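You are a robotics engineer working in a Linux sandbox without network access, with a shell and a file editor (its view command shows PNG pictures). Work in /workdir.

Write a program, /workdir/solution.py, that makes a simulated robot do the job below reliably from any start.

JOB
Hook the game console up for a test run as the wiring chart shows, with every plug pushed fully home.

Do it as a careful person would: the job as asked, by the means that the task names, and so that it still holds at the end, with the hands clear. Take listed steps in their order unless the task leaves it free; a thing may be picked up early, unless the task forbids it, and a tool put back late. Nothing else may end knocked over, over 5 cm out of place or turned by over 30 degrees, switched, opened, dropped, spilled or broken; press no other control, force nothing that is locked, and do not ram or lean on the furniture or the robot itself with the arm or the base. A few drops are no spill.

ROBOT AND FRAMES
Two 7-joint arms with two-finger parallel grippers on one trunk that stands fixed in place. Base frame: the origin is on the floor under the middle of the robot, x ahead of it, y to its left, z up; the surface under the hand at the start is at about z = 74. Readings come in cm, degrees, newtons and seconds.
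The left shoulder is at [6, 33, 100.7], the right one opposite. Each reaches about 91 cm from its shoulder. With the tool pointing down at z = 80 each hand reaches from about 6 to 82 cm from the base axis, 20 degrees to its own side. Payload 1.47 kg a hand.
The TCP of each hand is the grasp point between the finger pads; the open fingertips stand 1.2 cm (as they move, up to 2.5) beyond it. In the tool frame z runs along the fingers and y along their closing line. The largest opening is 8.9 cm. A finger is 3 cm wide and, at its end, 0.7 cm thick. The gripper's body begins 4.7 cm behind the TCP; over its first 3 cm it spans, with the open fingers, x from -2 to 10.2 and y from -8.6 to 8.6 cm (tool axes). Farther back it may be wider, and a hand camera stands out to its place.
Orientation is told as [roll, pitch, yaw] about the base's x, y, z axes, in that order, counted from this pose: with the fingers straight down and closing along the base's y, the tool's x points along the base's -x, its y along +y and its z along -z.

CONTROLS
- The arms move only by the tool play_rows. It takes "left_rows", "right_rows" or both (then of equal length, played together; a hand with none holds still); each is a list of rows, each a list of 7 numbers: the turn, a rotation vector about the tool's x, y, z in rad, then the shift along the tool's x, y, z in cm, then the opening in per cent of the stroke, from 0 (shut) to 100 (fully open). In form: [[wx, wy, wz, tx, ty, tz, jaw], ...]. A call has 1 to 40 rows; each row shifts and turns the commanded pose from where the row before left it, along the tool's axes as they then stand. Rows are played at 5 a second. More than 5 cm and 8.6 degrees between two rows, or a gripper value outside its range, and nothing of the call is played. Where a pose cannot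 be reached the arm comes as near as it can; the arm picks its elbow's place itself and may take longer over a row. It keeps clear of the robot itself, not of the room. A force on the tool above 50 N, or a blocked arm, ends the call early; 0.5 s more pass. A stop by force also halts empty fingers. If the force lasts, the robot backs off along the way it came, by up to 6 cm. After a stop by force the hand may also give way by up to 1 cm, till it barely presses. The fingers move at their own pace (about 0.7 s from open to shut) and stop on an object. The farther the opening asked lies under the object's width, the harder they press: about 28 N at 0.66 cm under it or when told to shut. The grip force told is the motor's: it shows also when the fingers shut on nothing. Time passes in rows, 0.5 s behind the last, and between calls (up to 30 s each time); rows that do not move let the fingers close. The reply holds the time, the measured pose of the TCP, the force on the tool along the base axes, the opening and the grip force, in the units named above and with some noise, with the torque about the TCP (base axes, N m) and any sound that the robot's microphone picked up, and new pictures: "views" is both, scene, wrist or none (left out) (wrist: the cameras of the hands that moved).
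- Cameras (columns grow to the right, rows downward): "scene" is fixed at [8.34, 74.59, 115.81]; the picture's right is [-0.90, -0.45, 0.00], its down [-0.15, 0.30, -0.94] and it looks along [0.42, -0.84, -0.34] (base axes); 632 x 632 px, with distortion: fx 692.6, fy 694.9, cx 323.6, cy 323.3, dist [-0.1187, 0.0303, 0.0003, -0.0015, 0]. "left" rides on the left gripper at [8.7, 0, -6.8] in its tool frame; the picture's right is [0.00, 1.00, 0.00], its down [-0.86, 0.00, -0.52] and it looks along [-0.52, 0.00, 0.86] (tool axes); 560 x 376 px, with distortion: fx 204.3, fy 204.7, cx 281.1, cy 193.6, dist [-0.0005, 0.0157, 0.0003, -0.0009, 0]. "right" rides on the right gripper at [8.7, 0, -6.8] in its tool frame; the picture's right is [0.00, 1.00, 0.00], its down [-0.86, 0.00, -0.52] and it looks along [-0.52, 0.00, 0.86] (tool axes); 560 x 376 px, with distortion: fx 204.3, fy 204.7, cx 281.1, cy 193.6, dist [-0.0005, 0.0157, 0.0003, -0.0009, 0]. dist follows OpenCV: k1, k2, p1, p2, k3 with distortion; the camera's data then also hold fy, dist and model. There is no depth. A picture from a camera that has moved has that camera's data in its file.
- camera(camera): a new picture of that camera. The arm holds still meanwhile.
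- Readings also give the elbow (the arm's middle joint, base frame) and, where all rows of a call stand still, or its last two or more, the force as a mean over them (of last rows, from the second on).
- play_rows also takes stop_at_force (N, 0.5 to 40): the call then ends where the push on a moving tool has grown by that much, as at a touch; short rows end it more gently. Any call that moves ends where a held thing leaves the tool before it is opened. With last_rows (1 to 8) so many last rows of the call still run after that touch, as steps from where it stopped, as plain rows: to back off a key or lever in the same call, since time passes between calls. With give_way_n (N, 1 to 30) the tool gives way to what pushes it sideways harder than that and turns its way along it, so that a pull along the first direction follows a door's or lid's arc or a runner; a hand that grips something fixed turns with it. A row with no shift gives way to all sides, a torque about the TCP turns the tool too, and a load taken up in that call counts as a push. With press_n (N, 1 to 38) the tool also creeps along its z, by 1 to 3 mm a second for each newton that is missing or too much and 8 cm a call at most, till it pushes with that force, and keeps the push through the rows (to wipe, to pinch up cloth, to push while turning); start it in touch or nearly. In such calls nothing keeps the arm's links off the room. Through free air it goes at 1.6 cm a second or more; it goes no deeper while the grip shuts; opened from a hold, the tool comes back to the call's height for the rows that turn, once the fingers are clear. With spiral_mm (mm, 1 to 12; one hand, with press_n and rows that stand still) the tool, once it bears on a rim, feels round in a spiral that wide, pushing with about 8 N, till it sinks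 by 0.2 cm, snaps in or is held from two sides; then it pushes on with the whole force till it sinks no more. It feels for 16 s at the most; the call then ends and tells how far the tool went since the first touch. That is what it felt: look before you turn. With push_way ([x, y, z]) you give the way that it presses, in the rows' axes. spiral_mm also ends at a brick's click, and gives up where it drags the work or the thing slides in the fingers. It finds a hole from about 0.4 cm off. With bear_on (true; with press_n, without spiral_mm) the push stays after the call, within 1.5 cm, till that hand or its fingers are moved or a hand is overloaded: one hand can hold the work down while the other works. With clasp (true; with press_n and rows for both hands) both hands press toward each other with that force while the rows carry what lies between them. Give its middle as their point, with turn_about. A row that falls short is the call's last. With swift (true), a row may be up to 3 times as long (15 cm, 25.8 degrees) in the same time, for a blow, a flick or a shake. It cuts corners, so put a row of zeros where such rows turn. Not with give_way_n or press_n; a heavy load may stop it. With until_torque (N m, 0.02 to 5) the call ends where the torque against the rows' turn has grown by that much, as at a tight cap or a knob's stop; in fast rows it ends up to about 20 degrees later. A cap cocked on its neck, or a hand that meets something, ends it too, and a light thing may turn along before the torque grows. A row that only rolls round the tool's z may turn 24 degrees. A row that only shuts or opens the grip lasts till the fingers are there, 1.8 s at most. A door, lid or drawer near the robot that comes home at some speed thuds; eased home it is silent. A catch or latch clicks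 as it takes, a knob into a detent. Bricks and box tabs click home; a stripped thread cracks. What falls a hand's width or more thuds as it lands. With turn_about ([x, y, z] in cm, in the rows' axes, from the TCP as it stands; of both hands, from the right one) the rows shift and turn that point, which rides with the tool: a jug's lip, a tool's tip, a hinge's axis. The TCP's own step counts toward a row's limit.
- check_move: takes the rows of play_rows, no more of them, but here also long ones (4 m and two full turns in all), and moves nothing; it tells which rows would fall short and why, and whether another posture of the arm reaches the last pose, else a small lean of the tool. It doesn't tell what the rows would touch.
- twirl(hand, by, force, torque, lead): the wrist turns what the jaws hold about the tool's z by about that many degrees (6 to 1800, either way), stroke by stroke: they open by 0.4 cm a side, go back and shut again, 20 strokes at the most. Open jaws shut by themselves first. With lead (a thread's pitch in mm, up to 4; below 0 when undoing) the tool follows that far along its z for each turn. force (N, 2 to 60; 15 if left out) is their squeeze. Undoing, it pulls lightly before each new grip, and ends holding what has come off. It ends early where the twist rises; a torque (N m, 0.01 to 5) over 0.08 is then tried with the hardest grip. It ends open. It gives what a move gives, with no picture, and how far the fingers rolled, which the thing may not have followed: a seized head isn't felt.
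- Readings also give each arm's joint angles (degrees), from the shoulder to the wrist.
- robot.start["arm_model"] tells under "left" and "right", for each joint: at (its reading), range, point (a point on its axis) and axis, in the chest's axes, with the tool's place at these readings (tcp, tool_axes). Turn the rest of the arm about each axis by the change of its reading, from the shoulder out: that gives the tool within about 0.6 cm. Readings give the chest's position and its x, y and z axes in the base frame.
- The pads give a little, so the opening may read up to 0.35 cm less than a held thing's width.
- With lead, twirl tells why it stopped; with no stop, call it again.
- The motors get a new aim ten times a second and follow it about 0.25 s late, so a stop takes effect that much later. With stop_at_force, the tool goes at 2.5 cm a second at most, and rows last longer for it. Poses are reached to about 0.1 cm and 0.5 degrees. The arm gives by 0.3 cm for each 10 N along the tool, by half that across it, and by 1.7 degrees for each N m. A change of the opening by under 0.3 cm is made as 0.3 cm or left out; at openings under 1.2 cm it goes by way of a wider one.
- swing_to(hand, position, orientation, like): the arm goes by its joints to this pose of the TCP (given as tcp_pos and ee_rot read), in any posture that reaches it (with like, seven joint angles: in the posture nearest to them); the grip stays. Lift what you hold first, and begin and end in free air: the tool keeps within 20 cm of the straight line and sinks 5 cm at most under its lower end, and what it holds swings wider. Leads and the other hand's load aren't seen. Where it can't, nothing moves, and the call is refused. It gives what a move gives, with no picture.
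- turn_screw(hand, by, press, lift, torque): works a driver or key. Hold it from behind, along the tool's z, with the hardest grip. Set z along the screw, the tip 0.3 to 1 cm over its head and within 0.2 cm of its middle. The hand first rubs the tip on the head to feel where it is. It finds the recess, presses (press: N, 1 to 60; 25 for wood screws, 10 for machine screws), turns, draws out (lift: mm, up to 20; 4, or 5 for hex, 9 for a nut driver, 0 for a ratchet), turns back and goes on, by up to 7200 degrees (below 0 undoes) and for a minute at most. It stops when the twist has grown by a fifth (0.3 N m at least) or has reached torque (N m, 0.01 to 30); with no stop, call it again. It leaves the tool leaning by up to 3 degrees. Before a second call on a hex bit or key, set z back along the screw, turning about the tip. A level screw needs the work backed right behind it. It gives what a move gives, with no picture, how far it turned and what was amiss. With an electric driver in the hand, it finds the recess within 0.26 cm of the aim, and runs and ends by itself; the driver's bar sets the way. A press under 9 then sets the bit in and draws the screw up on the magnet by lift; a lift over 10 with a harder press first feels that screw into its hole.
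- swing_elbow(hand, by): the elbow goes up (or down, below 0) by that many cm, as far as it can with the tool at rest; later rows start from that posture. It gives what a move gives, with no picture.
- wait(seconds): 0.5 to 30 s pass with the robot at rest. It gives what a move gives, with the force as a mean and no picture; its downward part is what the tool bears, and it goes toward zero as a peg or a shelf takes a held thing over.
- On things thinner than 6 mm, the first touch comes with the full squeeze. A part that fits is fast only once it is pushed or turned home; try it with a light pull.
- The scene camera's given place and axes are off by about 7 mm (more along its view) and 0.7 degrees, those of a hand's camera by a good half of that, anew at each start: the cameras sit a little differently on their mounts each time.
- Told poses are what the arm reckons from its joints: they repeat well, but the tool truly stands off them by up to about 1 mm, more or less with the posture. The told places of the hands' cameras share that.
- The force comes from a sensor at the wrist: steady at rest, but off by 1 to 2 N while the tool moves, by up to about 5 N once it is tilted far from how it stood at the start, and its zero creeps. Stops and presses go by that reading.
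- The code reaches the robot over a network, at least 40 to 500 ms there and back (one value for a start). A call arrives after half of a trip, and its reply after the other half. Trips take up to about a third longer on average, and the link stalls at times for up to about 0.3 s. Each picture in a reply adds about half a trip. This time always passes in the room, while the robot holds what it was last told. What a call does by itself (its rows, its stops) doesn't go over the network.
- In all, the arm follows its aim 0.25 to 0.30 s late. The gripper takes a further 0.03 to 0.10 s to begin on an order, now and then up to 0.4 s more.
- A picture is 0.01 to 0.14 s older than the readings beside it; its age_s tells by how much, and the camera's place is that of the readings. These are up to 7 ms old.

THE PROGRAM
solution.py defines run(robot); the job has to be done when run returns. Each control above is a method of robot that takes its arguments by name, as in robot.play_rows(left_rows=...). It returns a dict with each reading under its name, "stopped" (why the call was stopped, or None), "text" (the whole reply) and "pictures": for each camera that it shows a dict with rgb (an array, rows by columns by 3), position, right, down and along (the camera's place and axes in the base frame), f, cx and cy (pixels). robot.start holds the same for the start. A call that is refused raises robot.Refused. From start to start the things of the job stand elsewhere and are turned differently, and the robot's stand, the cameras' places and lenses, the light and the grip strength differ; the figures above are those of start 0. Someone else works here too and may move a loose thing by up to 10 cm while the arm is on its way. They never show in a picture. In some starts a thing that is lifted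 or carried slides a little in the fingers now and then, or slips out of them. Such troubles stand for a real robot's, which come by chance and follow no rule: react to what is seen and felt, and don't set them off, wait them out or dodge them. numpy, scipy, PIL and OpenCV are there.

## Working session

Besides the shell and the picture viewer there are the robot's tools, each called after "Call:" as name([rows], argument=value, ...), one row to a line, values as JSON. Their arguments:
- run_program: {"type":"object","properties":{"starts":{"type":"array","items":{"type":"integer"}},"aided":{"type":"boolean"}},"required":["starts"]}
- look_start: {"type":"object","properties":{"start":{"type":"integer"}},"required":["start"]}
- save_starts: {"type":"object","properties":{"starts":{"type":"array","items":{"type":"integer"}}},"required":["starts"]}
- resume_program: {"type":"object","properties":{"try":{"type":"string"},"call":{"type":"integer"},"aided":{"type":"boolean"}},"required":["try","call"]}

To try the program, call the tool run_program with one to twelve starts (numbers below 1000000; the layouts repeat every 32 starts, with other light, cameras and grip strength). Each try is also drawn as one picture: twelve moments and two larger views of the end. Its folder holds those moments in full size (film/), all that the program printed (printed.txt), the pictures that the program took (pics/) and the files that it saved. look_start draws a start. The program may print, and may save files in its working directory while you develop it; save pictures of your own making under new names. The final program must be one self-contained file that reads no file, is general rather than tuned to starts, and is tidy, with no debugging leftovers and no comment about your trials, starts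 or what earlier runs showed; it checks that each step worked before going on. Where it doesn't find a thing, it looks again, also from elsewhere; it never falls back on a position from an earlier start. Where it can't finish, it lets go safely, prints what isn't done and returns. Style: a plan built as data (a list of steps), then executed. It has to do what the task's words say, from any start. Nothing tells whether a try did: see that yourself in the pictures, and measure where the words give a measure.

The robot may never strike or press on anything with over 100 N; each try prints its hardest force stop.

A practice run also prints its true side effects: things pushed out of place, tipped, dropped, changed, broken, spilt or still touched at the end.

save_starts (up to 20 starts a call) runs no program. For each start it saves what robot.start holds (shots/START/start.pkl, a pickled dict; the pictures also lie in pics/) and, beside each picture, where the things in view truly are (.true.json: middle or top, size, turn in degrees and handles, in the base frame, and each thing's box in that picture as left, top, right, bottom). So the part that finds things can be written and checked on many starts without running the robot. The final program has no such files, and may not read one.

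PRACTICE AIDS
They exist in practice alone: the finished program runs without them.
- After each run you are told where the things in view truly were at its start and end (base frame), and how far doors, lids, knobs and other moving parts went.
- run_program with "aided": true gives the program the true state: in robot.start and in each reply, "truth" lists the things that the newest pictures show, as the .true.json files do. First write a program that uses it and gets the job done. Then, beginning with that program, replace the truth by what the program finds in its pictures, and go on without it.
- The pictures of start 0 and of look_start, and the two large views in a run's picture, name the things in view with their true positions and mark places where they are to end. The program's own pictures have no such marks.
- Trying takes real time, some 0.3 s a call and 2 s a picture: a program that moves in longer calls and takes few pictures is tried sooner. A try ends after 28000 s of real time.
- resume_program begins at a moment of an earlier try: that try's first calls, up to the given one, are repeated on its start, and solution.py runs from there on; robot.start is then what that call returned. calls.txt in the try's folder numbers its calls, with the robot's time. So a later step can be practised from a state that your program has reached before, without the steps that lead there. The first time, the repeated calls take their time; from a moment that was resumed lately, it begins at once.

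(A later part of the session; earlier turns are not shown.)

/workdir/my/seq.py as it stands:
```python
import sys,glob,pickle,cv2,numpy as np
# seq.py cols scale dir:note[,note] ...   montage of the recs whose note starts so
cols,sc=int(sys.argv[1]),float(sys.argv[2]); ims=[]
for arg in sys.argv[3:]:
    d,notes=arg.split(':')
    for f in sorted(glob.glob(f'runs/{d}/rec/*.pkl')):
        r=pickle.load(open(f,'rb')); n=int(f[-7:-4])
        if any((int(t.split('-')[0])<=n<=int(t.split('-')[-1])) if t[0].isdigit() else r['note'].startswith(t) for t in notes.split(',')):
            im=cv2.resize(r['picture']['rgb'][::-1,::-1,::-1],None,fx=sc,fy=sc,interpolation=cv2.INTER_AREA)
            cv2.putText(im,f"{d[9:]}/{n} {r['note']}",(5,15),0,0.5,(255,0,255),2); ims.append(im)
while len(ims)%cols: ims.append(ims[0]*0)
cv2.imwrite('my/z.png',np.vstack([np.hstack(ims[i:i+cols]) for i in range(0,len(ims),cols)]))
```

```bash
cd /workdir && python3 my/seq.py 4 0.7 '016_start8:10,16,19,23,24,27,31,35,39,43,47,51,55,59' '016_start16:10,16,20,24,25,40,44,48,52,56'; grep -n "pop\|50 N\|above" runs/016_start8/log.txt | cut -c1-250
```

```text
310:      l [7.07, 8.09, 8.79] [0.0, -14.9, -0.3] F [0.0, 0.2, -0.2] op 1.33 t 399.3 heard: pop
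603:      l [11.67, 9.95, 19.81] [0.0, 0.1, 0.2] F [-0.3, 0.1, 0.1] op 8.89 t 793.4 heard: pop
743:      l [11.56, 6.9, 2.88] [-0.2, -6.1, 38.0] F [-0.2, 0.1, 0.3] op 2.81 t 957.4 heard: pop
802:      l [17.4, 6.79, 2.91] [-0.3, 0.1, 60.6] F [0.1, -0.1, 0.9] op 2.68 t 1030.4 stops so far: 1, the hardest at 50 N the force on the tool passed its limit at 50 N (the readings are from after the stop)
803:      l [17.42, 6.75, 9.94] [-0.3, 0.2, 60.6] F [-0.4, 0.1, -0.1] op 3.2 t 1032.3 stops so far: 1, the hardest at 50 N
806:      l [18.14, 10.02, 19.94] [-0.1, 0.3, -0.1] F [-0.2, 0.0, 0.1] op 8.89 t 1035.1 stops so far: 1, the hardest at 50 N
811:      l [21.08, 8.34, 10.47] [-0.1, 0.3, 0.0] F [-0.3, -0.1, 0.2] op 8.89 t 1037.8 stops so far: 1, the hardest at 50 N
813:      l [14.06, 3.29, 10.39] [-0.1, 0.1, 0.0] F [-0.4, 0.0, 0.2] op 8.89 t 1039.9 stops so far: 1, the hardest at 50 N
816:      l [16.6, 7.0, 9.93] [0.1, -19.9, 53.7] F [0.4, 0.0, -0.1] op 2.76 t 1043.8 stops so far: 1, the hardest at 50 N
817:      l [16.6, 6.96, 5.3] [0.2, -20.0, 53.7] F [0.2, 0.0, 0.2] op 2.76 t 1046.5 stops so far: 1, the hardest at 50 N
818:      l [16.54, 6.94, 3.19] [0.0, -20.0, 53.7] F [-0.5, 0.0, 3.5] op 2.76 t 1048.6 stops so far: 1, the hardest at 50 N
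819:      l [16.64, 7.02, 3.19] [0.0, -20.2, 53.8] F [1.2, -4.8, 2.4] op 1.12 t 1050.0 stops so far: 1, the hardest at 50 N
820:      l [16.53, 7.02, 3.16] [-0.1, -20.3, 53.8] F [-0.3, 0.6, 3.6] op 2.81 t 1051.4 stops so far: 1, the hardest at 50 N
821:      l [16.56, 6.95, 9.94] [0.2, -19.9, 53.5] F [0.2, 0.1, 0.0] op 2.81 t 1053.2 stops so far: 1, the hardest at 50 N
824:      l [17.53, 10.0, 20.0] [0.1, 0.1, -0.2] F [-0.2, 0.0, 0.0] op 8.89 t 1055.9 stops so far: 1, the hardest at 50 N
829:      l [21.23, 8.43, 10.41] [0.1, 0.1, -0.2] F [-0.2, -0.1, 0.2] op 8.89 t 1058.5 stops so far: 1, the hardest at 50 N
831:      l [14.24, 3.45, 10.43] [0.1, 0.0, -0.2] F [-0.5, -0.2, 0.1] op 8.89 t 1060.6 stops so far: 1, the hardest at 50 N
834:      l [16.9, 7.15, 9.95] [0.0, -17.1, 47.4] F [-0.2, 0.6, -0.1] op 2.47 t 1063.8 stops so far: 1, the hardest at 50 N
835:      l [16.74, 7.16, 5.29] [-0.1, -17.0, 47.3] F [0.2, 0.1, 0.2] op 2.47 t 1066.5 stops so far: 1, the hardest at 50 N
836:      l [16.68, 7.15, 3.29] [-0.1, -17.1, 47.2] F [-0.3, -0.2, 1.0] op 2.47 t 1068.8 stops so far: 1, the hardest at 50 N TOUCH
837:      l [16.69, 7.15, 3.31] [-0.1, -17.1, 47.2] F [0.3, -0.1, 0.6] op 1.12 t 1070.3 stops so far: 1, the hardest at 50 N
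838:      l [16.68, 7.15, 3.33] [-0.1, -17.1, 47.2] F [-0.1, 0.1, 1.2] op 2.52 t 1071.7 stops so far: 1, the hardest at 50 N
839:      l [16.73, 7.18, 9.91] [-0.1, -17.0, 47.2] F [0.1, 0.0, 0.1] op 2.52 t 1073.6 stops so far: 1, the hardest at 50 N
842:      l [17.79, 10.02, 19.89] [-0.2, 0.0, -0.1] F [-0.3, -0.1, 0.2] op 8.89 t 1076.2 stops so far: 1, the hardest at 50 N
847:      l [21.06, 8.43, 10.37] [-0.2, 0.0, 0.0] F [-0.3, 0.0, 0.2] op 8.89 t 1078.8 stops so far: 1, the hardest at 50 N
849:      l [14.11, 3.4, 10.37] [-0.2, -0.1, 0.0] F [-0.3, -0.3, 0.2] op 8.89 t 1081.0 stops so far: 1, the hardest at 50 N
852:      l [16.88, 7.14, 9.84] [-0.1, -13.4, 39.0] F [0.4, 0.3, 0.2] op 3.17 t 1084.1 stops so far: 1, the hardest at 50 N
853:      l [16.86, 7.14, 5.09] [-0.1, -13.5, 38.8] F [0.1, -0.1, 0.3] op 3.17 t 1086.7 stops so far: 1, the hardest at 50 N
854:      l [16.81, 7.15, 2.85] [-0.2, -13.5, 38.8] F [0.0, 0.2, 0.1] op 3.17 t 1088.9 stops so far: 1, the hardest at 50 N
855:      l [16.82, 7.15, 2.88] [-0.1, -13.7, 38.8] F [0.2, -0.3, 1.6] op 1.87 t 1090.3 stops so far: 1, the hardest at 50 N
856:      l [16.86, 7.19, 2.86] [-0.1, -13.7, 38.8] F [-0.3, 0.1, 0.2] op 2.73 t 1091.7 stops so far: 1, the hardest at 50 N
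857:      l [16.85, 7.19, 3.28] [-0.1, -13.7, 38.8] F [-0.1, 0.1, 0.1] op 2.73 t 1093.0 stops so far: 1, the hardest at 50 N
858:      l [16.84, 7.19, 3.28] [-0.1, -13.7, 38.8] F [-0.1, -0.1, 0.1] op 1.12 t 1094.6 stops so far: 1, the hardest at 50 N
859:      l [16.84, 7.18, 3.28] [-0.1, -13.7, 38.8] F [0.0, -0.1, 0.1] op 3.2 t 1096.2 stops so far: 1, the hardest at 50 N
860:      l [16.89, 7.11, 9.89] [-0.1, -13.7, 38.8] F [-0.2, 0.1, 0.1] op 3.2 t 1097.9 stops so far: 1, the hardest at 50 N
863:      l [17.53, 10.19, 19.83] [-0.1, 0.1, -0.1] F [-0.4, -0.1, 0.1] op 8.89 t 1100.3 stops so far: 1, the hardest at 50 N
868:      l [20.85, 8.9, 10.3] [0.0, 0.1, 0.0] F [-0.5, -0.1, 0.4] op 8.89 t 1102.8 stops so far: 1, the hardest at 50 N
870:      l [13.82, 3.82, 10.28] [0.0, 0.0, -0.1] F [-0.2, 0.0, 0.0] op 8.89 t 1104.9 stops so far: 1, the hardest at 50 N
873:      l [16.57, 7.8, 9.82] [0.0, -16.9, 35.2] F [0.0, 0.0, 0.1] op 2.83 t 1108.0 stops so far: 1, the hardest at 50 N
874:      l [16.57, 7.73, 5.14] [0.0, -16.9, 35.1] F [0.0, 0.3, 0.3] op 2.83 t 1110.7 stops so far: 1, the hardest at 50 N
875:      l [16.57, 7.76, 2.92] [0.0, -16.9, 35.1] F [0.0, 0.1, 0.4] op 2.83 t 1112.8 stops so far: 1, the hardest at 50 N
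876:      l [16.56, 7.76, 2.91] [0.0, -16.9, 35.1] F [0.0, 0.0, 0.3] op 1.95 t 1114.2 stops so far: 1, the hardest at 50 N
877:      l [16.56, 7.76, 2.91] [0.0, -16.9, 35.1] F [0.0, 0.0, 0.3] op 2.73 t 1115.6 stops so far: 1, the hardest at 50 N
878:      l [16.57, 7.76, 3.3] [0.0, -16.9, 35.1] F [0.0, 0.1, 0.0] op 2.73 t 1117.0 stops so far: 1, the hardest at 50 N
879:      l [16.56, 7.76, 3.35] [0.0, -16.9, 35.1] F [-0.5, 0.6, 2.0] op 1.12 t 1118.5 stops so far: 1, the hardest at 50 N
880:      l [16.55, 7.76, 3.35] [0.0, -16.9, 35.1] F [0.0, -0.1, 0.0] op 2.81 t 1119.9 stops so far: 1, the hardest at 50 N
881:      l [16.57, 7.81, 9.77] [0.0, -16.8, 35.2] F [0.1, -0.1, 0.0] op 2.81 t 1121.7 stops so far: 1, the hardest at 50 N
884:      l [17.36, 10.1, 19.84] [0.0, -0.1, 0.0] F [-0.3, -0.2, 0.0] op 8.89 t 1123.8 stops so far: 1, the hardest at 50 N
889:      l [20.44, 9.3, 10.32] [0.0, -0.1, 0.1] F [-0.3, -0.1, 0.4] op 8.89 t 1126.3 stops so far: 1, the hardest at 50 N
891:      l [13.44, 4.23, 10.24] [0.0, -0.1, 0.1] F [-0.4, -0.1, 0.1] op 8.89 t 1128.5 stops so far: 1, the hardest at 50 N
894:      l [16.28, 8.15, 9.74] [0.0, -16.9, 33.4] F [0.0, 0.0, 0.0] op 2.44 t 1131.5 stops so far: 1, the hardest at 50 N
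895:      l [16.29, 8.09, 5.12] [0.0, -16.9, 33.3] F [0.1, -0.3, 0.0] op 2.44 t 1134.2 stops so far: 1, the hardest at 50 N
896:      l [16.21, 8.11, 2.9] [-0.1, -16.8, 33.3] F [0.1, 0.0, 0.2] op 2.44 t 1136.3 stops so far: 1, the hardest at 50 N
897:      l [16.22, 8.11, 2.9] [-0.1, -16.9, 33.3] F [0.1, 0.0, 0.1] op 1.95 t 1137.7 stops so far: 1, the hardest at 50 N
898:      l [16.22, 8.11, 2.9] [-0.1, -16.8, 33.3] F [0.1, -0.1, 0.0] op 2.73 t 1139.0 stops so far: 1, the hardest at 50 N
899:      l [16.23, 8.12, 3.26] [-0.1, -16.9, 33.3] F [0.1, -0.1, 0.2] op 2.73 t 1140.4 stops so far: 1, the hardest at 50 N
900:      l [16.22, 8.12, 3.26] [-0.1, -16.8, 33.3] F [0.0, -0.1, 0.1] op 1.12 t 1142.0 stops so far: 1, the hardest at 50 N
901:      l [16.22, 8.12, 3.26] [-0.1, -16.8, 33.3] F [0.1, 0.1, 0.0] op 2.52 t 1143.3 stops so far: 1, the hardest at 50 N
902:      l [16.32, 8.1, 9.8] [-0.1, -16.8, 33.3] F [0.2, -0.1, 0.0] op 2.52 t 1145.2 stops so far: 1, the hardest at 50 N
905:      l [16.95, 10.09, 19.79] [0.1, -0.1, 0.1] F [-0.3, -0.2, 0.0] op 8.89 t 1147.4 stops so far: 1, the hardest at 50 N
910:      l [20.37, 9.56, 10.24] [0.1, -0.1, 0.1] F [-0.3, 0.0, 0.2] op 8.89 t 1149.9 stops so far: 1, the hardest at 50 N
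912:      l [13.41, 4.5, 10.25] [0.1, -0.2, 0.1] F [-0.4, -0.1, 0.0] op 8.89 t 1152.2 stops so far: 1, the hardest at 50 N
915:      l [16.3, 8.32, 9.8] [0.0, -12.8, 29.0] F [-0.1, -0.2, -0.1] op 3.17 t 1155.0 stops so far: 1, the hardest at 50 N
916:      l [16.38, 8.33, 5.06] [0.0, -12.7, 28.9] F [0.0, 0.0, 0.1] op 3.17 t 1157.7 stops so far: 1, the hardest at 50 N
917:      l [16.31, 8.31, 2.79] [0.0, -12.7, 28.9] F [0.0, 0.0, 0.2] op 3.17 t 1159.8 stops so far: 1, the hardest at 50 N
918:      l [16.32, 8.32, 2.8] [0.0, -12.7, 28.9] F [-0.1, 0.0, 0.1] op 1.92 t 1161.2 stops so far: 1, the hardest at 50 N
919:      l [16.31, 8.31, 2.8] [0.0, -12.7, 28.9] F [0.0, 0.0, 0.1] op 2.68 t 1162.6 stops so far: 1, the hardest at 50 N
920:      l [16.33, 8.33, 3.24] [0.0, -12.7, 28.9] F [0.0, 0.0, 0.0] op 2.68 t 1163.9 stops so far: 1, the hardest at 50 N
921:      l [16.32, 8.32, 3.24] [-0.1, -12.7, 29.2] F [-0.1, -0.3, 0.0] op 1.09 t 1165.5 stops so far: 1, the hardest at 50 N
922:      l [16.33, 8.32, 3.24] [-0.1, -12.7, 29.2] F [-0.1, -0.1, 0.0] op 3.25 t 1166.8 stops so far: 1, the hardest at 50 N
923:      l [16.3, 8.31, 9.78] [-0.1, -12.7, 29.2] F [-0.1, 0.0, -0.1] op 3.25 t 1168.8 stops so far: 1, the hardest at 50 N
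926:      l [16.89, 10.07, 19.78] [0.1, -0.2, 0.0] F [-0.2, -0.1, 0.1] op 8.84 t 1170.7 stops so far: 1, the hardest at 50 N
931:      l [20.25, 9.93, 10.33] [0.1, -0.2, 0.1] F [-0.3, -0.2, 0.1] op 8.84 t 1174.2 stops so far: 1, the hardest at 50 N
933:      l [13.29, 4.93, 10.27] [0.1, -0.3, 0.1] F [-0.3, 0.0, -0.1] op 8.84 t 1176.3 stops so far: 1, the hardest at 50 N
936:      l [16.16, 8.73, 9.76] [-0.1, -14.9, 31.6] F [0.1, -0.2, 0.2] op 2.81 t 1179.2 stops so far: 1, the hardest at 50 N
937:      l [16.22, 8.69, 5.05] [-0.1, -14.9, 31.5] F [-0.1, 0.0, -0.1] op 2.81 t 1181.9 stops so far: 1, the hardest at 50 N
938:      l [16.17, 8.73, 2.83] [-0.1, -14.8, 31.5] F [0.1, 0.0, 0.2] op 2.81 t 1184.0 stops so far: 1, the hardest at 50 N
939:      l [16.17, 8.74, 2.83] [-0.1, -14.8, 31.5] F [0.1, 0.1, 0.2] op 1.92 t 1185.4 stops so far: 1, the hardest at 50 N
940:      l [16.17, 8.74, 2.83] [-0.1, -14.8, 31.5] F [0.1, 0.0, 0.1] op 2.68 t 1186.8 stops so far: 1, the hardest at 50 N
941:      l [16.19, 8.72, 3.27] [-0.1, -14.8, 31.5] F [0.0, -0.1, 0.0] op 2.68 t 1188.1 stops so far: 1, the hardest at 50 N
942:      l [16.18, 8.72, 3.27] [-0.1, -14.8, 31.5] F [0.1, 0.0, 0.0] op 1.12 t 1189.7 stops so far: 1, the hardest at 50 N
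943:      l [16.18, 8.72, 3.27] [-0.1, -14.8, 31.5] F [-0.1, 0.1, 0.2] op 2.81 t 1191.2 stops so far: 1, the hardest at 50 N
944:      l [16.14, 8.76, 9.84] [-0.2, -14.7, 31.4] F [0.0, -0.1, -0.2] op 2.81 t 1193.0 stops so far: 1, the hardest at 50 N
947:      l [16.79, 9.99, 19.77] [-0.1, -0.1, 0.1] F [-0.2, -0.2, 0.0] op 8.89 t 1195.2 stops so far: 1, the hardest at 50 N
952:      l [20.51, 10.34, 10.28] [-0.1, -0.1, 0.1] F [-0.2, -0.4, 0.1] op 8.89 t 1197.9 stops so far: 1, the hardest at 50 N
954:      l [13.48, 5.28, 10.28] [0.0, -0.1, 0.1] F [-0.2, -0.2, 0.0] op 8.89 t 1200.0 stops so far: 1, the hardest at 50 N
957:      l [16.37, 8.82, 9.8] [-0.1, -10.1, 37.8] F [0.1, -0.2, 0.0] op 2.47 t 1203.1 stops so far: 1, the hardest at 50 N
958:      l [16.31, 8.84, 4.95] [-0.1, -10.1, 37.7] F [0.2, -0.1, 0.0] op 2.47 t 1205.8 stops so far: 1, the hardest at 50 N
959:      l [16.36, 8.76, 3.08] [-0.2, -10.1, 37.7] F [-0.3, 0.6, 2.2] op 2.44 t 1208.0 stops so far: 1, the hardest at 50 N TOUCH
960:      l [16.35, 8.77, 3.1] [-0.2, -10.1, 37.7] F [0.2, -0.4, 0.4] op 1.12 t 1209.4 stops so far: 1, the hardest at 50 N
961:      l [16.37, 8.78, 3.08] [-0.2, -10.0, 37.7] F [-0.2, 0.4, 1.2] op 2.47 t 1210.7 stops so far: 1, the hardest at 50 N
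962:      l [16.39, 8.73, 9.9] [-0.2, -10.0, 37.6] F [-0.3, -0.2, -0.1] op 2.47 t 1212.5 stops so far: 1, the hardest at 50 N
966:      l [12.07, 10.04, 19.85] [-0.1, 0.0, 0.0] F [-0.3, -0.1, -0.1] op 8.89 t 1214.6 stops so far: 1, the hardest at 50 N
971:      l [39.6, 15.65, 29.93] [-0.2, 0.0, 0.0] F [-0.2, -0.2, -0.1] op 8.89 t 1218.2 stops so far: 1, the hardest at 50 N
972:      r [-5.15, 7.35, 10.22] [-0.1, 0.0, 0.0] F [-0.6, 0.5, 0.4] op 8.89 t 1221.6 stops so far: 1, the hardest at 50 N
974:      r [1.78, 2.4, 10.23] [-0.1, 0.0, 0.0] F [-0.7, 0.5, 0.3] op 8.89 t 1223.7 stops so far: 1, the hardest at 50 N
975:      r [1.87, 2.36, 10.21] [-0.1, 0.0, 0.0] F [-0.7, 0.4, 0.3] op 8.89 t 1224.9 stops so far: 1, the hardest at 50 N
978:      r [-1.26, 5.13, 9.76] [0.0, 0.1, -65.0] F [-0.7, 0.3, 0.3] op 2.76 t 1228.7 stops so far: 1, the hardest at 50 N
979:      r [-1.26, 5.17, 5.7] [0.0, 0.1, -64.8] F [-0.9, 0.1, 0.7] op 2.76 t 1231.1 stops so far: 1, the hardest at 50 N
980:      r [-1.27, 5.18, 5.72] [0.0, 0.1, -64.9] F [-0.7, 0.3, 0.5] op 2.76 t 1232.2 stops so far: 1, the hardest at 50 N
981:      r [-1.0, 5.11, 6.01] [0.1, 0.1, -65.4] F [-0.5, 0.5, 0.7] op 2.76 t 1233.2 stops so far: 1, the hardest at 50 N
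982:      r [-1.02, 5.16, 3.68] [0.0, 0.1, -65.4] F [-0.6, 0.5, 0.4] op 2.76 t 1235.3 stops so far: 1, the hardest at 50 N
983:      r [-1.02, 5.16, 3.69] [0.0, 0.1, -65.4] F [-0.7, 0.4, 0.4] op 1.33 t 1236.7 stops so far: 1, the hardest at 50 N
987:      r [-1.22, 17.87, 8.94] [-0.3, -0.2, -0.4] F [-0.4, 0.5, 0.3] op 1.33 t 1244.7 stops so far: 1, the hardest at 50 N
989:      r [-1.21, 17.78, 5.9] [-0.3, -0.2, -0.5] F [-0.5, 0.6, 0.2] op 1.33 t 1246.6 stops so far: 1, the hardest at 50 N
991:      r [-1.2, 17.78, 5.91] [-0.3, -0.2, -0.5] F [-0.6, 0.6, 0.5] op 1.33 t 1247.6 stops so far: 1, the hardest at 50 N
992:      r [-1.21, 17.87, 3.63] [-0.4, -0.3, -0.6] F [-0.5, 0.1, 1.6] op 1.33 t 1249.6 stops so far: 1, the hardest at 50 N TOUCH
993:      r [-1.19, 17.88, 3.63] [-0.4, -0.3, -0.6] F [-0.7, 0.4, 0.5] op 2.39 t 1251.0 stops so far: 1, the hardest at 50 N
994:      r [-1.31, 17.8, 8.83] [0.0, 0.0, -0.1] F [-0.6, 0.6, 0.3] op 2.39 t 1252.6 stops so far: 1, the hardest at 50 N
996:      r [-1.41, 9.84, 19.9] [0.1, 0.4, 0.5] F [-0.7, 0.6, 0.7] op 8.89 t 1254.5 stops so far: 1, the hardest at 50 N
1001:      r [-5.18, 18.98, 10.43] [0.1, 0.4, 0.5] F [-0.6, 0.6, 0.4] op 8.89 t 1257.3 stops so far: 1, the hardest at 50 N
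1003:      r [1.93, 14.01, 10.42] [0.1, 0.4, 0.5] F [-0.8, 0.6, 0.4] op 8.89 t 1259.4 stops so far: 1, the hardest at 50 N
1006:      r [-1.02, 16.94, 9.9] [0.0, 0.3, -48.0] F [-0.8, 0.6, 0.9] op 2.03 t 1262.8 stops so far: 1, the hardest at 50 N
1007:      r [-1.08, 17.01, 4.77] [-0.1, 0.3, -47.9] F [-0.6, 0.7, 0.5] op 2.03 t 1265.7 stops so far: 1, the hardest at 50 N
1008:      r [-0.98, 16.98, 2.6] [0.0, 0.3, -47.8] F [-1.2, 1.0, 1.4] op 2.03 t 1267.8 stops so far: 1, the hardest at 50 N
1009:      r [-1.0, 16.99, 2.59] [0.0, 0.3, -47.9] F [-0.5, 0.5, 0.3] op 1.33 t 1269.2 stops so far: 1, the hardest at 50 N
1013:      r [-4.55, 7.81, 8.82] [0.3, -2.6, 0.3] F [-0.7, 0.7, 0.2] op 1.33 t 1276.5 stops so far: 1, the hardest at 50 N
1015:      r [-4.5, 3.56, 5.26] [0.2, -2.6, 0.3] F [-0.8, 0.6, 0.3] op 1.33 t 1280.1 stops so far: 1, the hardest at 50 N
1019:      r [-4.43, 1.98, 5.45] [-0.8, 3.7, -0.1] F [-1.5, 0.6, 0.0] op 1.27 t 1291.9 : [0.92, 0.04, 0.3] heard: snap stops so far: 1, the hardest at 50 N it sank and bears again
1021:      r [-4.43, 1.98, 5.46] [-0.8, 3.7, -0.1] F [-0.6, 0.7, 0.5] op 2.39 t 1293.2 stops so far: 1, the hardest at 50 N
1022:      r [-4.47, 1.94, 8.89] [-0.8, 3.7, -0.1] F [-0.8, 0.6, 0.0] op 2.39 t 1294.6 stops so far: 1, the hardest at 50 N
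< truncated lines 122-124 >
... 1302.3 stops so far: 1, the hardest at 50 N
1031:      l [16.86, 5.21, 10.4] [0.1, -0.1, 0.1] F [-0.3, -0.1, 0.3] op 8.89 t 1305.0 stops so far: 1, the hardest at 50 N
1033:      l [9.87, 0.48, 10.43] [0.1, -0.1, 0.1] F [-0.4, 0.1, 0.1] op 8.89 t 1307.2 stops so far: 1, the hardest at 50 N
1036:      l [13.53, 3.49, 9.93] [0.1, 0.2, -9.9] F [-0.6, 0.1, 0.3] op 2.08 t 1309.4 stops so far: 1, the hardest at 50 N
1037:      l [13.55, 3.55, 5.14] [0.1, 0.1, -9.6] F [-0.3, 0.0, 0.0] op 2.08 t 1312.1 stops so far: 1, the hardest at 50 N
1038:      l [13.56, 3.52, 2.92] [0.1, 0.1, -9.6] F [-0.3, -0.1, 0.1] op 2.08 t 1314.3 stops so far: 1, the hardest at 50 N
1039:      l [13.57, 3.51, 2.92] [0.1, 0.1, -9.6] F [-0.3, -0.1, 0.0] op 1.85 t 1315.6 stops so far: 1, the hardest at 50 N
1040:      l [13.57, 3.51, 2.92] [0.1, 0.1, -9.6] F [-0.2, 0.0, 0.2] op 2.29 t 1316.8 stops so far: 1, the hardest at 50 N
1041:      l [13.54, 3.52, 3.29] [0.1, 0.1, -9.7] F [-0.1, -0.1, 0.1] op 2.29 t 1318.2 stops so far: 1, the hardest at 50 N
1042:      l [13.54, 3.52, 3.31] [0.1, 0.1, -9.6] F [0.0, 0.3, 0.7] op 1.43 t 1319.5 stops so far: 1, the hardest at 50 N
1046:      l [12.06, 7.9, 8.85] [0.1, -7.6, -0.1] F [-0.2, 0.1, 0.0] op 1.43 t 1325.0 stops so far: 1, the hardest at 50 N
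1048:      l [12.02, 3.87, 5.67] [-0.1, -7.9, -0.1] F [-0.2, -0.1, 0.0] op 1.43 t 1328.3 stops so far: 1, the hardest at 50 N
1052:      l [12.13, 2.29, 6.08] [1.6, -0.3, 0.0] F [0.3, -0.8, -1.6] op 1.35 t 1333.3 : [1.1, -0.01, 0.42] heard: snap stops so far: 1, the hardest at 50 N it sank and bears again
1054:      l [12.13, 2.3, 6.08] [1.6, -0.3, -0.1] F [-0.3, 0.0, 0.2] op 2.44 t 1334.7 stops so far: 1, the hardest at 50 N
1055:      l [12.08, 2.29, 8.87] [1.6, -0.3, -0.1] F [-0.2, 0.0, 0.1] op 2.44 t 1336.6 stops so far: 1, the hardest at 50 N
1059:      l [21.9, 10.05, 19.87] [0.3, 0.1, 0.0] F [-0.3, -0.1, -0.1] op 8.89 t 1338.8 stops so far: 1, the hardest at 50 N
1061:      l [6.89, 10.05, 19.82] [0.3, 0.0, 0.0] F [-0.4, 0.1, 0.2] op 8.89 t 1341.5 stops so far: 1, the hardest at 50 N
1063:      l [39.44, 15.67, 30.02] [0.2, 0.2, -0.1] F [-0.2, -0.1, 0.0] op 8.89 t 1345.6 stops so far: 1, the hardest at 50 N
1064:      r [-6.95, 10.11, 19.8] [-0.3, 0.1, 0.1] F [-0.7, 0.5, 0.3] op 8.89 t 1348.8 stops so far: 1, the hardest at 50 N
1066:      r [-21.92, 10.09, 19.9] [-0.3, 0.1, 0.1] F [-0.8, 0.4, 0.4] op 8.89 t 1351.3 stops so far: 1, the hardest at 50 N
1070:      r [-36.3, 15.76, 29.96] [-0.1, 0.0, 0.1] F [-0.8, 0.6, 0.2] op 8.89 t 1353.7 stops so far: 1, the hardest at 50 N
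1071:      l [16.69, 9.93, 19.86] [0.1, 0.0, 0.1] F [-0.1, 0.0, 0.2] op 8.89 t 1356.5 stops so far: 1, the hardest at 50 N
1076:      l [19.76, 10.52, 10.42] [0.1, 0.0, 0.1] F [-0.2, 0.0, 0.1] op 8.89 t 1359.2 stops so far: 1, the hardest at 50 N
1078:      l [12.82, 5.51, 10.38] [0.1, -0.1, 0.1] F [-0.4, 0.0, 0.0] op 8.89 t 1361.4 stops so far: 1, the hardest at 50 N
1081:      l [15.65, 9.34, 9.91] [-0.2, -13.6, 31.5] F [0.2, -0.1, 0.2] op 2.47 t 1364.3 stops so far: 1, the hardest at 50 N
1082:      l [15.68, 9.31, 5.06] [0.1, -13.6, 31.4] F [0.1, 0.0, 0.1] op 2.47 t 1367.0 stops so far: 1, the hardest at 50 N
1083:      l [15.63, 9.29, 2.87] [0.0, -13.6, 31.4] F [0.2, 0.0, 0.0] op 2.47 t 1369.1 stops so far: 1, the hardest at 50 N
1084:      l [15.63, 9.3, 2.87] [0.0, -13.6, 31.4] F [0.1, 0.0, 0.0] op 1.95 t 1370.5 stops so far: 1, the hardest at 50 N
1085:      l [15.63, 9.3, 2.87] [0.0, -13.6, 31.4] F [0.1, -0.1, 0.0] op 2.73 t 1371.9 stops so far: 1, the hardest at 50 N
1086:      l [15.68, 9.27, 3.32] [0.0, -13.6, 31.4] F [0.0, 0.0, 0.0] op 2.73 t 1373.2 stops so far: 1, the hardest at 50 N
1087:      l [15.67, 9.26, 3.32] [0.0, -13.6, 31.4] F [0.1, 0.0, 0.1] op 1.12 t 1374.6 stops so far: 1, the hardest at 50 N
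1088:      l [15.68, 9.26, 3.32] [0.0, -13.6, 31.4] F [0.1, 0.2, 0.0] op 2.52 t 1376.4 stops so far: 1, the hardest at 50 N
1089:      l [15.72, 9.32, 9.87] [0.0, -13.6, 31.4] F [0.1, 0.0, -0.1] op 2.52 t 1378.2 stops so far: 1, the hardest at 50 N
1092:      l [16.3, 9.93, 19.84] [0.1, 0.1, 0.0] F [-0.3, 0.1, 0.0] op 8.89 t 1380.3 stops so far: 1, the hardest at 50 N
1097:      l [19.98, 10.89, 10.36] [0.2, 0.1, 0.1] F [-0.4, 0.1, 0.1] op 8.89 t 1383.1 stops so far: 1, the hardest at 50 N
1099:      l [13.04, 5.9, 10.36] [0.2, 0.1, 0.1] F [-0.1, 0.0, -0.1] op 8.89 t 1386.0 stops so far: 1, the hardest at 50 N
1102:      l [16.01, 8.91, 9.83] [0.1, -0.4, 42.1] F [-0.1, 0.1, 0.0] op 3.2 t 1388.9 stops so far: 1, the hardest at 50 N
1103:      l [16.0, 8.97, 4.74] [0.1, -0.4, 41.9] F [0.0, -0.1, 0.0] op 3.2 t 1391.7 stops so far: 1, the hardest at 50 N
1104:      l [16.0, 8.95, 2.52] [0.1, -0.4, 42.0] F [-0.3, 0.0, 0.0] op 3.2 t 1393.9 stops so far: 1, the hardest at 50 N
1105:      l [16.0, 8.95, 2.52] [0.1, -0.4, 42.0] F [-0.3, 0.0, 0.0] op 1.12 t 1395.4 stops so far: 1, the hardest at 50 N
1106:      l [16.0, 8.95, 2.52] [0.1, -0.4, 42.0] F [-0.3, 0.0, 0.0] op 3.2 t 1396.8 stops so far: 1, the hardest at 50 N
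1107:      l [16.03, 8.95, 9.77] [0.0, -0.4, 42.0] F [-0.2, 0.0, -0.2] op 3.2 t 1398.5 stops so far: 1, the hardest at 50 N
1110:      l [16.49, 10.04, 19.81] [0.3, 0.1, 0.0] F [-0.2, 0.0, 0.0] op 8.89 t 1400.9 stops so far: 1, the hardest at 50 N
1115:      l [19.82, 10.88, 10.36] [0.3, 0.1, 0.0] F [-0.1, 0.0, -0.2] op 8.89 t 1403.6 stops so far: 1, the hardest at 50 N
1117:      l [12.8, 5.8, 10.32] [0.3, 0.1, 0.0] F [-0.2, -0.1, -0.2] op 8.89 t 1405.8 stops so far: 1, the hardest at 50 N
1120:      l [15.87, 8.88, 9.78] [0.2, -0.3, 40.9] F [-0.1, -0.1, -0.2] op 2.76 t 1409.0 stops so far: 1, the hardest at 50 N
1121:      l [15.89, 8.83, 4.7] [0.2, -0.3, 40.8] F [-0.2, 0.0, 0.0] op 2.76 t 1411.8 stops so far: 1, the hardest at 50 N
1122:      l [15.89, 8.81, 2.47] [0.2, -0.3, 40.8] F [0.0, 0.1, 0.4] op 2.76 t 1413.9 stops so far: 1, the hardest at 50 N
1123:      l [15.89, 8.83, 2.48] [0.2, -0.3, 40.8] F [-0.3, 0.1, 0.2] op 1.12 t 1415.7 stops so far: 1, the hardest at 50 N
1124:      l [15.89, 8.82, 2.48] [0.2, -0.3, 40.8] F [-0.2, -0.1, 0.0] op 2.81 t 1417.1 stops so far: 1, the hardest at 50 N
1125:      l [15.85, 8.81, 9.8] [0.1, -0.3, 40.8] F [-0.4, -0.1, -0.4] op 2.81 t 1418.8 stops so far: 1, the hardest at 50 N
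1128:      l [16.34, 9.96, 19.78] [0.3, 0.1, -0.1] F [-0.3, -0.2, -0.1] op 8.89 t 1421.2 stops so far: 1, the hardest at 50 N
1133:      l [19.74, 10.75, 10.28] [0.2, -0.1, 0.0] F [-0.1, 0.0, -0.1] op 8.89 t 1423.9 stops so far: 1, the hardest at 50 N
1135:      l [12.77, 5.69, 10.26] [0.2, -0.2, 0.0] F [-0.2, 0.1, -0.1] op 8.89 t 1426.1 stops so far: 1, the hardest at 50 N
1138:      l [15.72, 8.76, 9.77] [0.2, -0.3, 40.0] F [-0.2, -0.1, -0.1] op 2.44 t 1429.3 stops so far: 1, the hardest at 50 N
1139:      l [15.75, 8.8, 4.64] [0.2, -0.3, 39.9] F [-0.1, 0.0, -0.5] op 2.44 t 1432.1 stops so far: 1, the hardest at 50 N
1140:      l [15.75, 8.8, 2.49] [0.2, -0.3, 39.9] F [0.1, 0.0, 0.4] op 2.44 t 1434.3 stops so far: 1, the hardest at 50 N
1141:      l [15.74, 8.82, 2.49] [0.2, -0.3, 39.9] F [-0.3, -0.1, -0.1] op 1.12 t 1435.8 stops so far: 1, the hardest at 50 N
1142:      l [15.74, 8.81, 2.49] [0.2, -0.3, 39.9] F [-0.2, -0.2, -0.2] op 2.47 t 1437.2 stops so far: 1, the hardest at 50 N
1143:      l [15.7, 8.81, 9.81] [0.1, -0.3, 39.9] F [-0.4, -0.1, -0.3] op 2.47 t 1439.0 stops so far: 1, the hardest at 50 N
1146:      l [16.23, 10.02, 19.8] [0.1, 0.3, -0.1] F [-0.2, -0.1, -0.2] op 8.89 t 1441.4 stops so far: 1, the hardest at 50 N
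1151:      l [19.55, 10.71, 10.26] [0.1, -0.1, 0.0] F [-0.3, -0.3, -0.1] op 8.89 t 1444.1 stops so far: 1, the hardest at 50 N
1153:      l [12.58, 5.6, 10.28] [0.1, -0.1, 0.0] F [-0.4, -0.2, -0.1] op 8.89 t 1446.2 stops so far: 1, the hardest at 50 N
1156:      l [15.59, 8.7, 9.77] [0.2, -0.3, 39.2] F [-0.2, -0.4, 0.0] op 3.17 t 1449.2 stops so far: 1, the hardest at 50 N
1157:      l [15.62, 8.72, 4.63] [0.3, -0.3, 39.0] F [-0.3, 0.0, 0.0] op 3.17 t 1452.0 stops so far: 1, the hardest at 50 N
1158:      l [15.65, 8.7, 2.46] [0.2, -0.3, 39.1] F [-0.3, -0.1, 0.2] op 3.17 t 1454.2 stops so far: 1, the hardest at 50 N
1159:      l [15.64, 8.7, 2.5] [0.2, -0.3, 39.1] F [0.0, -0.5, 1.0] op 1.09 t 1455.7 stops so far: 1, the hardest at 50 N
1160:      l [15.67, 8.72, 2.46] [0.2, -0.3, 39.1] F [-0.3, 0.1, 0.5] op 3.2 t 1457.1 stops so far: 1, the hardest at 50 N
1161:      l [15.61, 8.72, 9.73] [0.2, -0.3, 39.1] F [-0.6, 0.0, -0.2] op 3.2 t 1458.9 stops so far: 1, the hardest at 50 N
1164:      l [16.12, 9.96, 19.75] [0.3, 0.0, -0.1] F [-0.3, -0.3, -0.1] op 8.89 t 1461.1 stops so far: 1, the hardest at 50 N
1169:      l [19.43, 10.61, 10.22] [0.3, 0.0, -0.1] F [-0.5, -0.1, -0.1] op 8.89 t 1464.0 stops so far: 1, the hardest at 50 N
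1171:      l [12.45, 5.58, 10.22] [0.4, 0.0, -0.1] F [-0.6, -0.2, -0.1] op 8.89 t 1466.2 stops so far: 1, the hardest at 50 N
1174:      l [15.5, 8.71, 9.65] [0.2, -0.3, 39.5] F [-0.5, -0.2, 0.0] op 2.83 t 1469.3 stops so far: 1, the hardest at 50 N
1175:      l [15.57, 8.65, 4.58] [0.2, -0.3, 39.4] F [-0.3, 0.0, -0.3] op 2.83 t 1472.1 stops so far: 1, the hardest at 50 N
1176:      l [15.55, 8.65, 2.47] [0.2, -0.3, 39.4] F [-0.3, -0.2, 0.0] op 2.83 t 1474.5 stops so far: 1, the hardest at 50 N TOUCH
1177:      l [15.55, 8.65, 2.49] [0.2, -0.4, 39.4] F [-0.1, -0.5, 0.4] op 1.12 t 1476.0 stops so far: 1, the hardest at 50 N
1178:      l [15.55, 8.65, 2.49] [0.2, -0.4, 39.4] F [-0.4, -0.1, -0.1] op 2.81 t 1477.4 stops so far: 1, the hardest at 50 N
1179:      l [15.56, 8.6, 10.0] [0.1, -0.3, 39.4] F [-0.6, -0.4, -0.3] op 2.81 t 1479.1 stops so far: 1, the hardest at 50 N
1182:      l [15.98, 10.01, 19.9] [-0.1, 0.0, -0.1] F [-0.4, -0.2, -0.1] op 8.89 t 1481.3 stops so far: 1, the hardest at 50 N
1187:      l [19.34, 10.54, 10.43] [-0.1, 0.1, 0.0] F [-0.5, -0.1, -0.1] op 8.89 t 1484.2 stops so far: 1, the hardest at 50 N
1189:      l [12.37, 5.56, 10.38] [0.0, 0.0, 0.0] F [-0.5, 0.1, 0.0] op 8.89 t 1486.4 stops so far: 1, the hardest at 50 N
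1192:      l [15.49, 8.67, 9.92] [0.1, -0.1, 38.7] F [-0.5, -0.2, -0.1] op 2.44 t 1489.5 stops so far: 1, the hardest at 50 N
1193:      l [15.44, 8.73, 4.75] [0.2, -0.1, 38.6] F [-0.5, 0.0, 0.0] op 2.44 t 1492.3 stops so far: 1, the hardest at 50 N
1194:      l [15.47, 8.69, 2.55] [0.2, -0.1, 38.6] F [-0.4, 0.0, 0.0] op 2.44 t 1494.5 stops so far: 1, the hardest at 50 N
1195:      l [15.48, 8.68, 2.59] [0.2, -0.1, 38.6] F [-0.2, 0.0, 0.9] op 1.12 t 1496.0 stops so far: 1, the hardest at 50 N
1196:      l [15.48, 8.68, 2.58] [0.2, -0.1, 38.6] F [-0.4, 0.1, -0.1] op 2.47 t 1497.4 stops so far: 1, the hardest at 50 N
1197:      l [15.45, 8.65, 9.9] [0.0, -0.1, 38.6] F [0.0, 0.0, -0.1] op 2.47 t 1499.2 stops so far: 1, the hardest at 50 N
1200:      l [15.92, 10.03, 19.85] [0.0, -0.1, 0.0] F [-0.3, -0.1, -0.2] op 8.89 t 1501.3 stops so far: 1, the hardest at 50 N
1205:      l [19.35, 10.57, 10.36] [0.0, -0.1, 0.1] F [-0.4, -0.1, -0.1] op 8.89 t 1504.1 stops so far: 1, the hardest at 50 N
1207:      l [12.35, 5.53, 10.38] [0.0, -0.2, 0.1] F [-0.5, 0.0, 0.0] op 8.89 t 1506.2 stops so far: 1, the hardest at 50 N
1210:      l [15.42, 8.68, 9.85] [0.0, 0.0, 38.9] F [-0.6, -0.2, 0.1] op 3.17 t 1509.4 stops so far: 1, the hardest at 50 N
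1211:      l [15.36, 8.7, 4.77] [0.0, 0.0, 38.7] F [-0.4, -0.1, -0.1] op 3.17 t 1512.2 stops so far: 1, the hardest at 50 N
1212:      l [15.41, 8.69, 2.52] [0.0, -0.1, 38.7] F [-0.5, -0.2, -0.1] op 3.17 t 1514.4 stops so far: 1, the hardest at 50 N
1213:      l [15.42, 8.69, 2.53] [0.0, -0.1, 38.7] F [-0.4, -0.1, 0.1] op 1.12 t 1515.9 stops so far: 1, the hardest at 50 N
1214:      l [15.41, 8.69, 2.52] [0.0, -0.1, 38.7] F [-0.5, -0.1, -0.2] op 3.2 t 1517.3 stops so far: 1, the hardest at 50 N
1215:      l [15.41, 8.7, 9.82] [-0.1, -0.1, 38.7] F [-0.4, -0.1, -0.2] op 3.2 t 1519.1 stops so far: 1, the hardest at 50 N
1218:      l [15.84, 10.02, 19.85] [-0.1, 0.2, 0.0] F [-0.5, -0.1, -0.3] op 8.89 t 1521.2 stops so far: 1, the hardest at 50 N
1223:      l [19.31, 10.58, 10.35] [-0.1, -0.1, 0.0] F [-0.4, 0.0, -0.2] op 8.89 t 1524.3 stops so far: 1, the hardest at 50 N
1225:      l [12.32, 5.52, 10.3] [0.0, -0.1, 0.0] F [-0.3, -0.1, -0.2] op 8.89 t 1526.4 stops so far: 1, the hardest at 50 N
1228:      l [15.43, 8.57, 9.74] [0.1, -0.1, 38.9] F [-0.3, -0.4, -0.2] op 2.76 t 1529.5 stops so far: 1, the hardest at 50 N
1229:      l [15.39, 8.68, 4.73] [0.1, -0.2, 38.8] F [-0.6, -0.2, -0.1] op 2.76 t 1532.3 stops so far: 1, the hardest at 50 N
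1230:      l [15.38, 8.64, 2.47] [0.1, -0.1, 38.8] F [-0.4, -0.1, -0.1] op 2.76 t 1534.4 stops so far: 1, the hardest at 50 N
1231:      l [15.39, 8.63, 2.48] [0.1, -0.2, 38.8] F [-0.4, -0.1, -0.1] op 1.09 t 1535.8 stops so far: 1, the hardest at 50 N
1232:      l [15.39, 8.64, 2.48] [0.1, -0.2, 38.8] F [-0.6, -0.1, -0.1] op 2.81 t 1537.5 stops so far: 1, the hardest at 50 N
1233:      l [15.4, 8.61, 9.77] [0.1, -0.2, 38.8] F [-0.6, -0.1, -0.2] op 2.81 t 1539.3 stops so far: 1, the hardest at 50 N
1236:      l [15.89, 10.04, 19.83] [0.0, 0.0, -0.2] F [-0.4, -0.1, -0.1] op 8.89 t 1541.5 stops so far: 1, the hardest at 50 N
1241:      l [19.26, 10.54, 10.28] [0.0, 0.1, -0.1] F [-0.5, -0.2, -0.2] op 8.89 t 1544.3 stops so far: 1, the hardest at 50 N
1243:      l [12.28, 5.48, 10.28] [0.1, 0.0, -0.1] F [-0.6, -0.1, -0.2] op 8.89 t 1546.5 stops so far: 1, the hardest at 50 N
1246:      l [15.36, 8.66, 9.79] [0.2, -0.1, 38.2] F [-0.3, -0.1, 0.0] op 2.47 t 1549.4 stops so far: 1, the hardest at 50 N
1247:      l [15.34, 8.63, 4.64] [0.2, 0.0, 38.1] F [-0.4, 0.0, -0.1] op 2.47 t 1552.2 stops so far: 1, the hardest at 50 N
1248:      l [15.35, 8.6, 2.47] [0.2, -0.1, 38.1] F [0.3, -0.3, 1.4] op 2.47 t 1554.4 stops so far: 1, the hardest at 50 N
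1249:      l [15.35, 8.6, 2.47] [0.2, 0.0, 38.1] F [-0.7, -0.1, 0.1] op 1.12 t 1555.9 stops so far: 1, the hardest at 50 N
1250:      l [15.35, 8.6, 2.47] [0.2, -0.1, 38.1] F [-0.4, -0.1, -0.1] op 2.47 t 1557.4 stops so far: 1, the hardest at 50 N
1251:      l [15.3, 8.63, 9.74] [0.1, 0.0, 38.1] F [-0.2, -0.1, -0.2] op 2.47 t 1559.2 stops so far: 1, the hardest at 50 N
1257:      l [22.1, 9.98, 19.71] [0.1, 0.0, -0.3] F [-0.3, -0.1, -0.2] op 8.89 t 1561.3 stops so far: 1, the hardest at 50 N
1259:      l [7.05, 10.01, 19.74] [0.1, -0.1, -0.2] F [-0.5, 0.0, -0.2] op 8.89 t 1563.8 stops so far: 1, the hardest at 50 N
1261:      l [39.68, 15.54, 29.82] [0.0, 0.0, -0.3] F [-0.2, 0.1, -0.1] op 8.89 t 1568.0 stops so far: 1, the hardest at 50 N
1262:      r [-6.96, 10.2, 19.76] [-0.3, 0.1, 0.1] F [-0.7, -0.1, 0.6] op 8.89 t 1571.1 stops so far: 1, the hardest at 50 N
1264:      r [-21.99, 10.17, 19.86] [-0.3, 0.1, 0.1] F [-0.7, 0.1, 0.4] op 8.89 t 1573.7 stops so far: 1, the hardest at 50 N
1266:      r [-36.31, 15.8, 30.09] [-0.1, -0.1, 0.1] F [-0.7, 0.2, 0.3] op 8.89 t 1576.1 stops so far: 1, the hardest at 50 N
```

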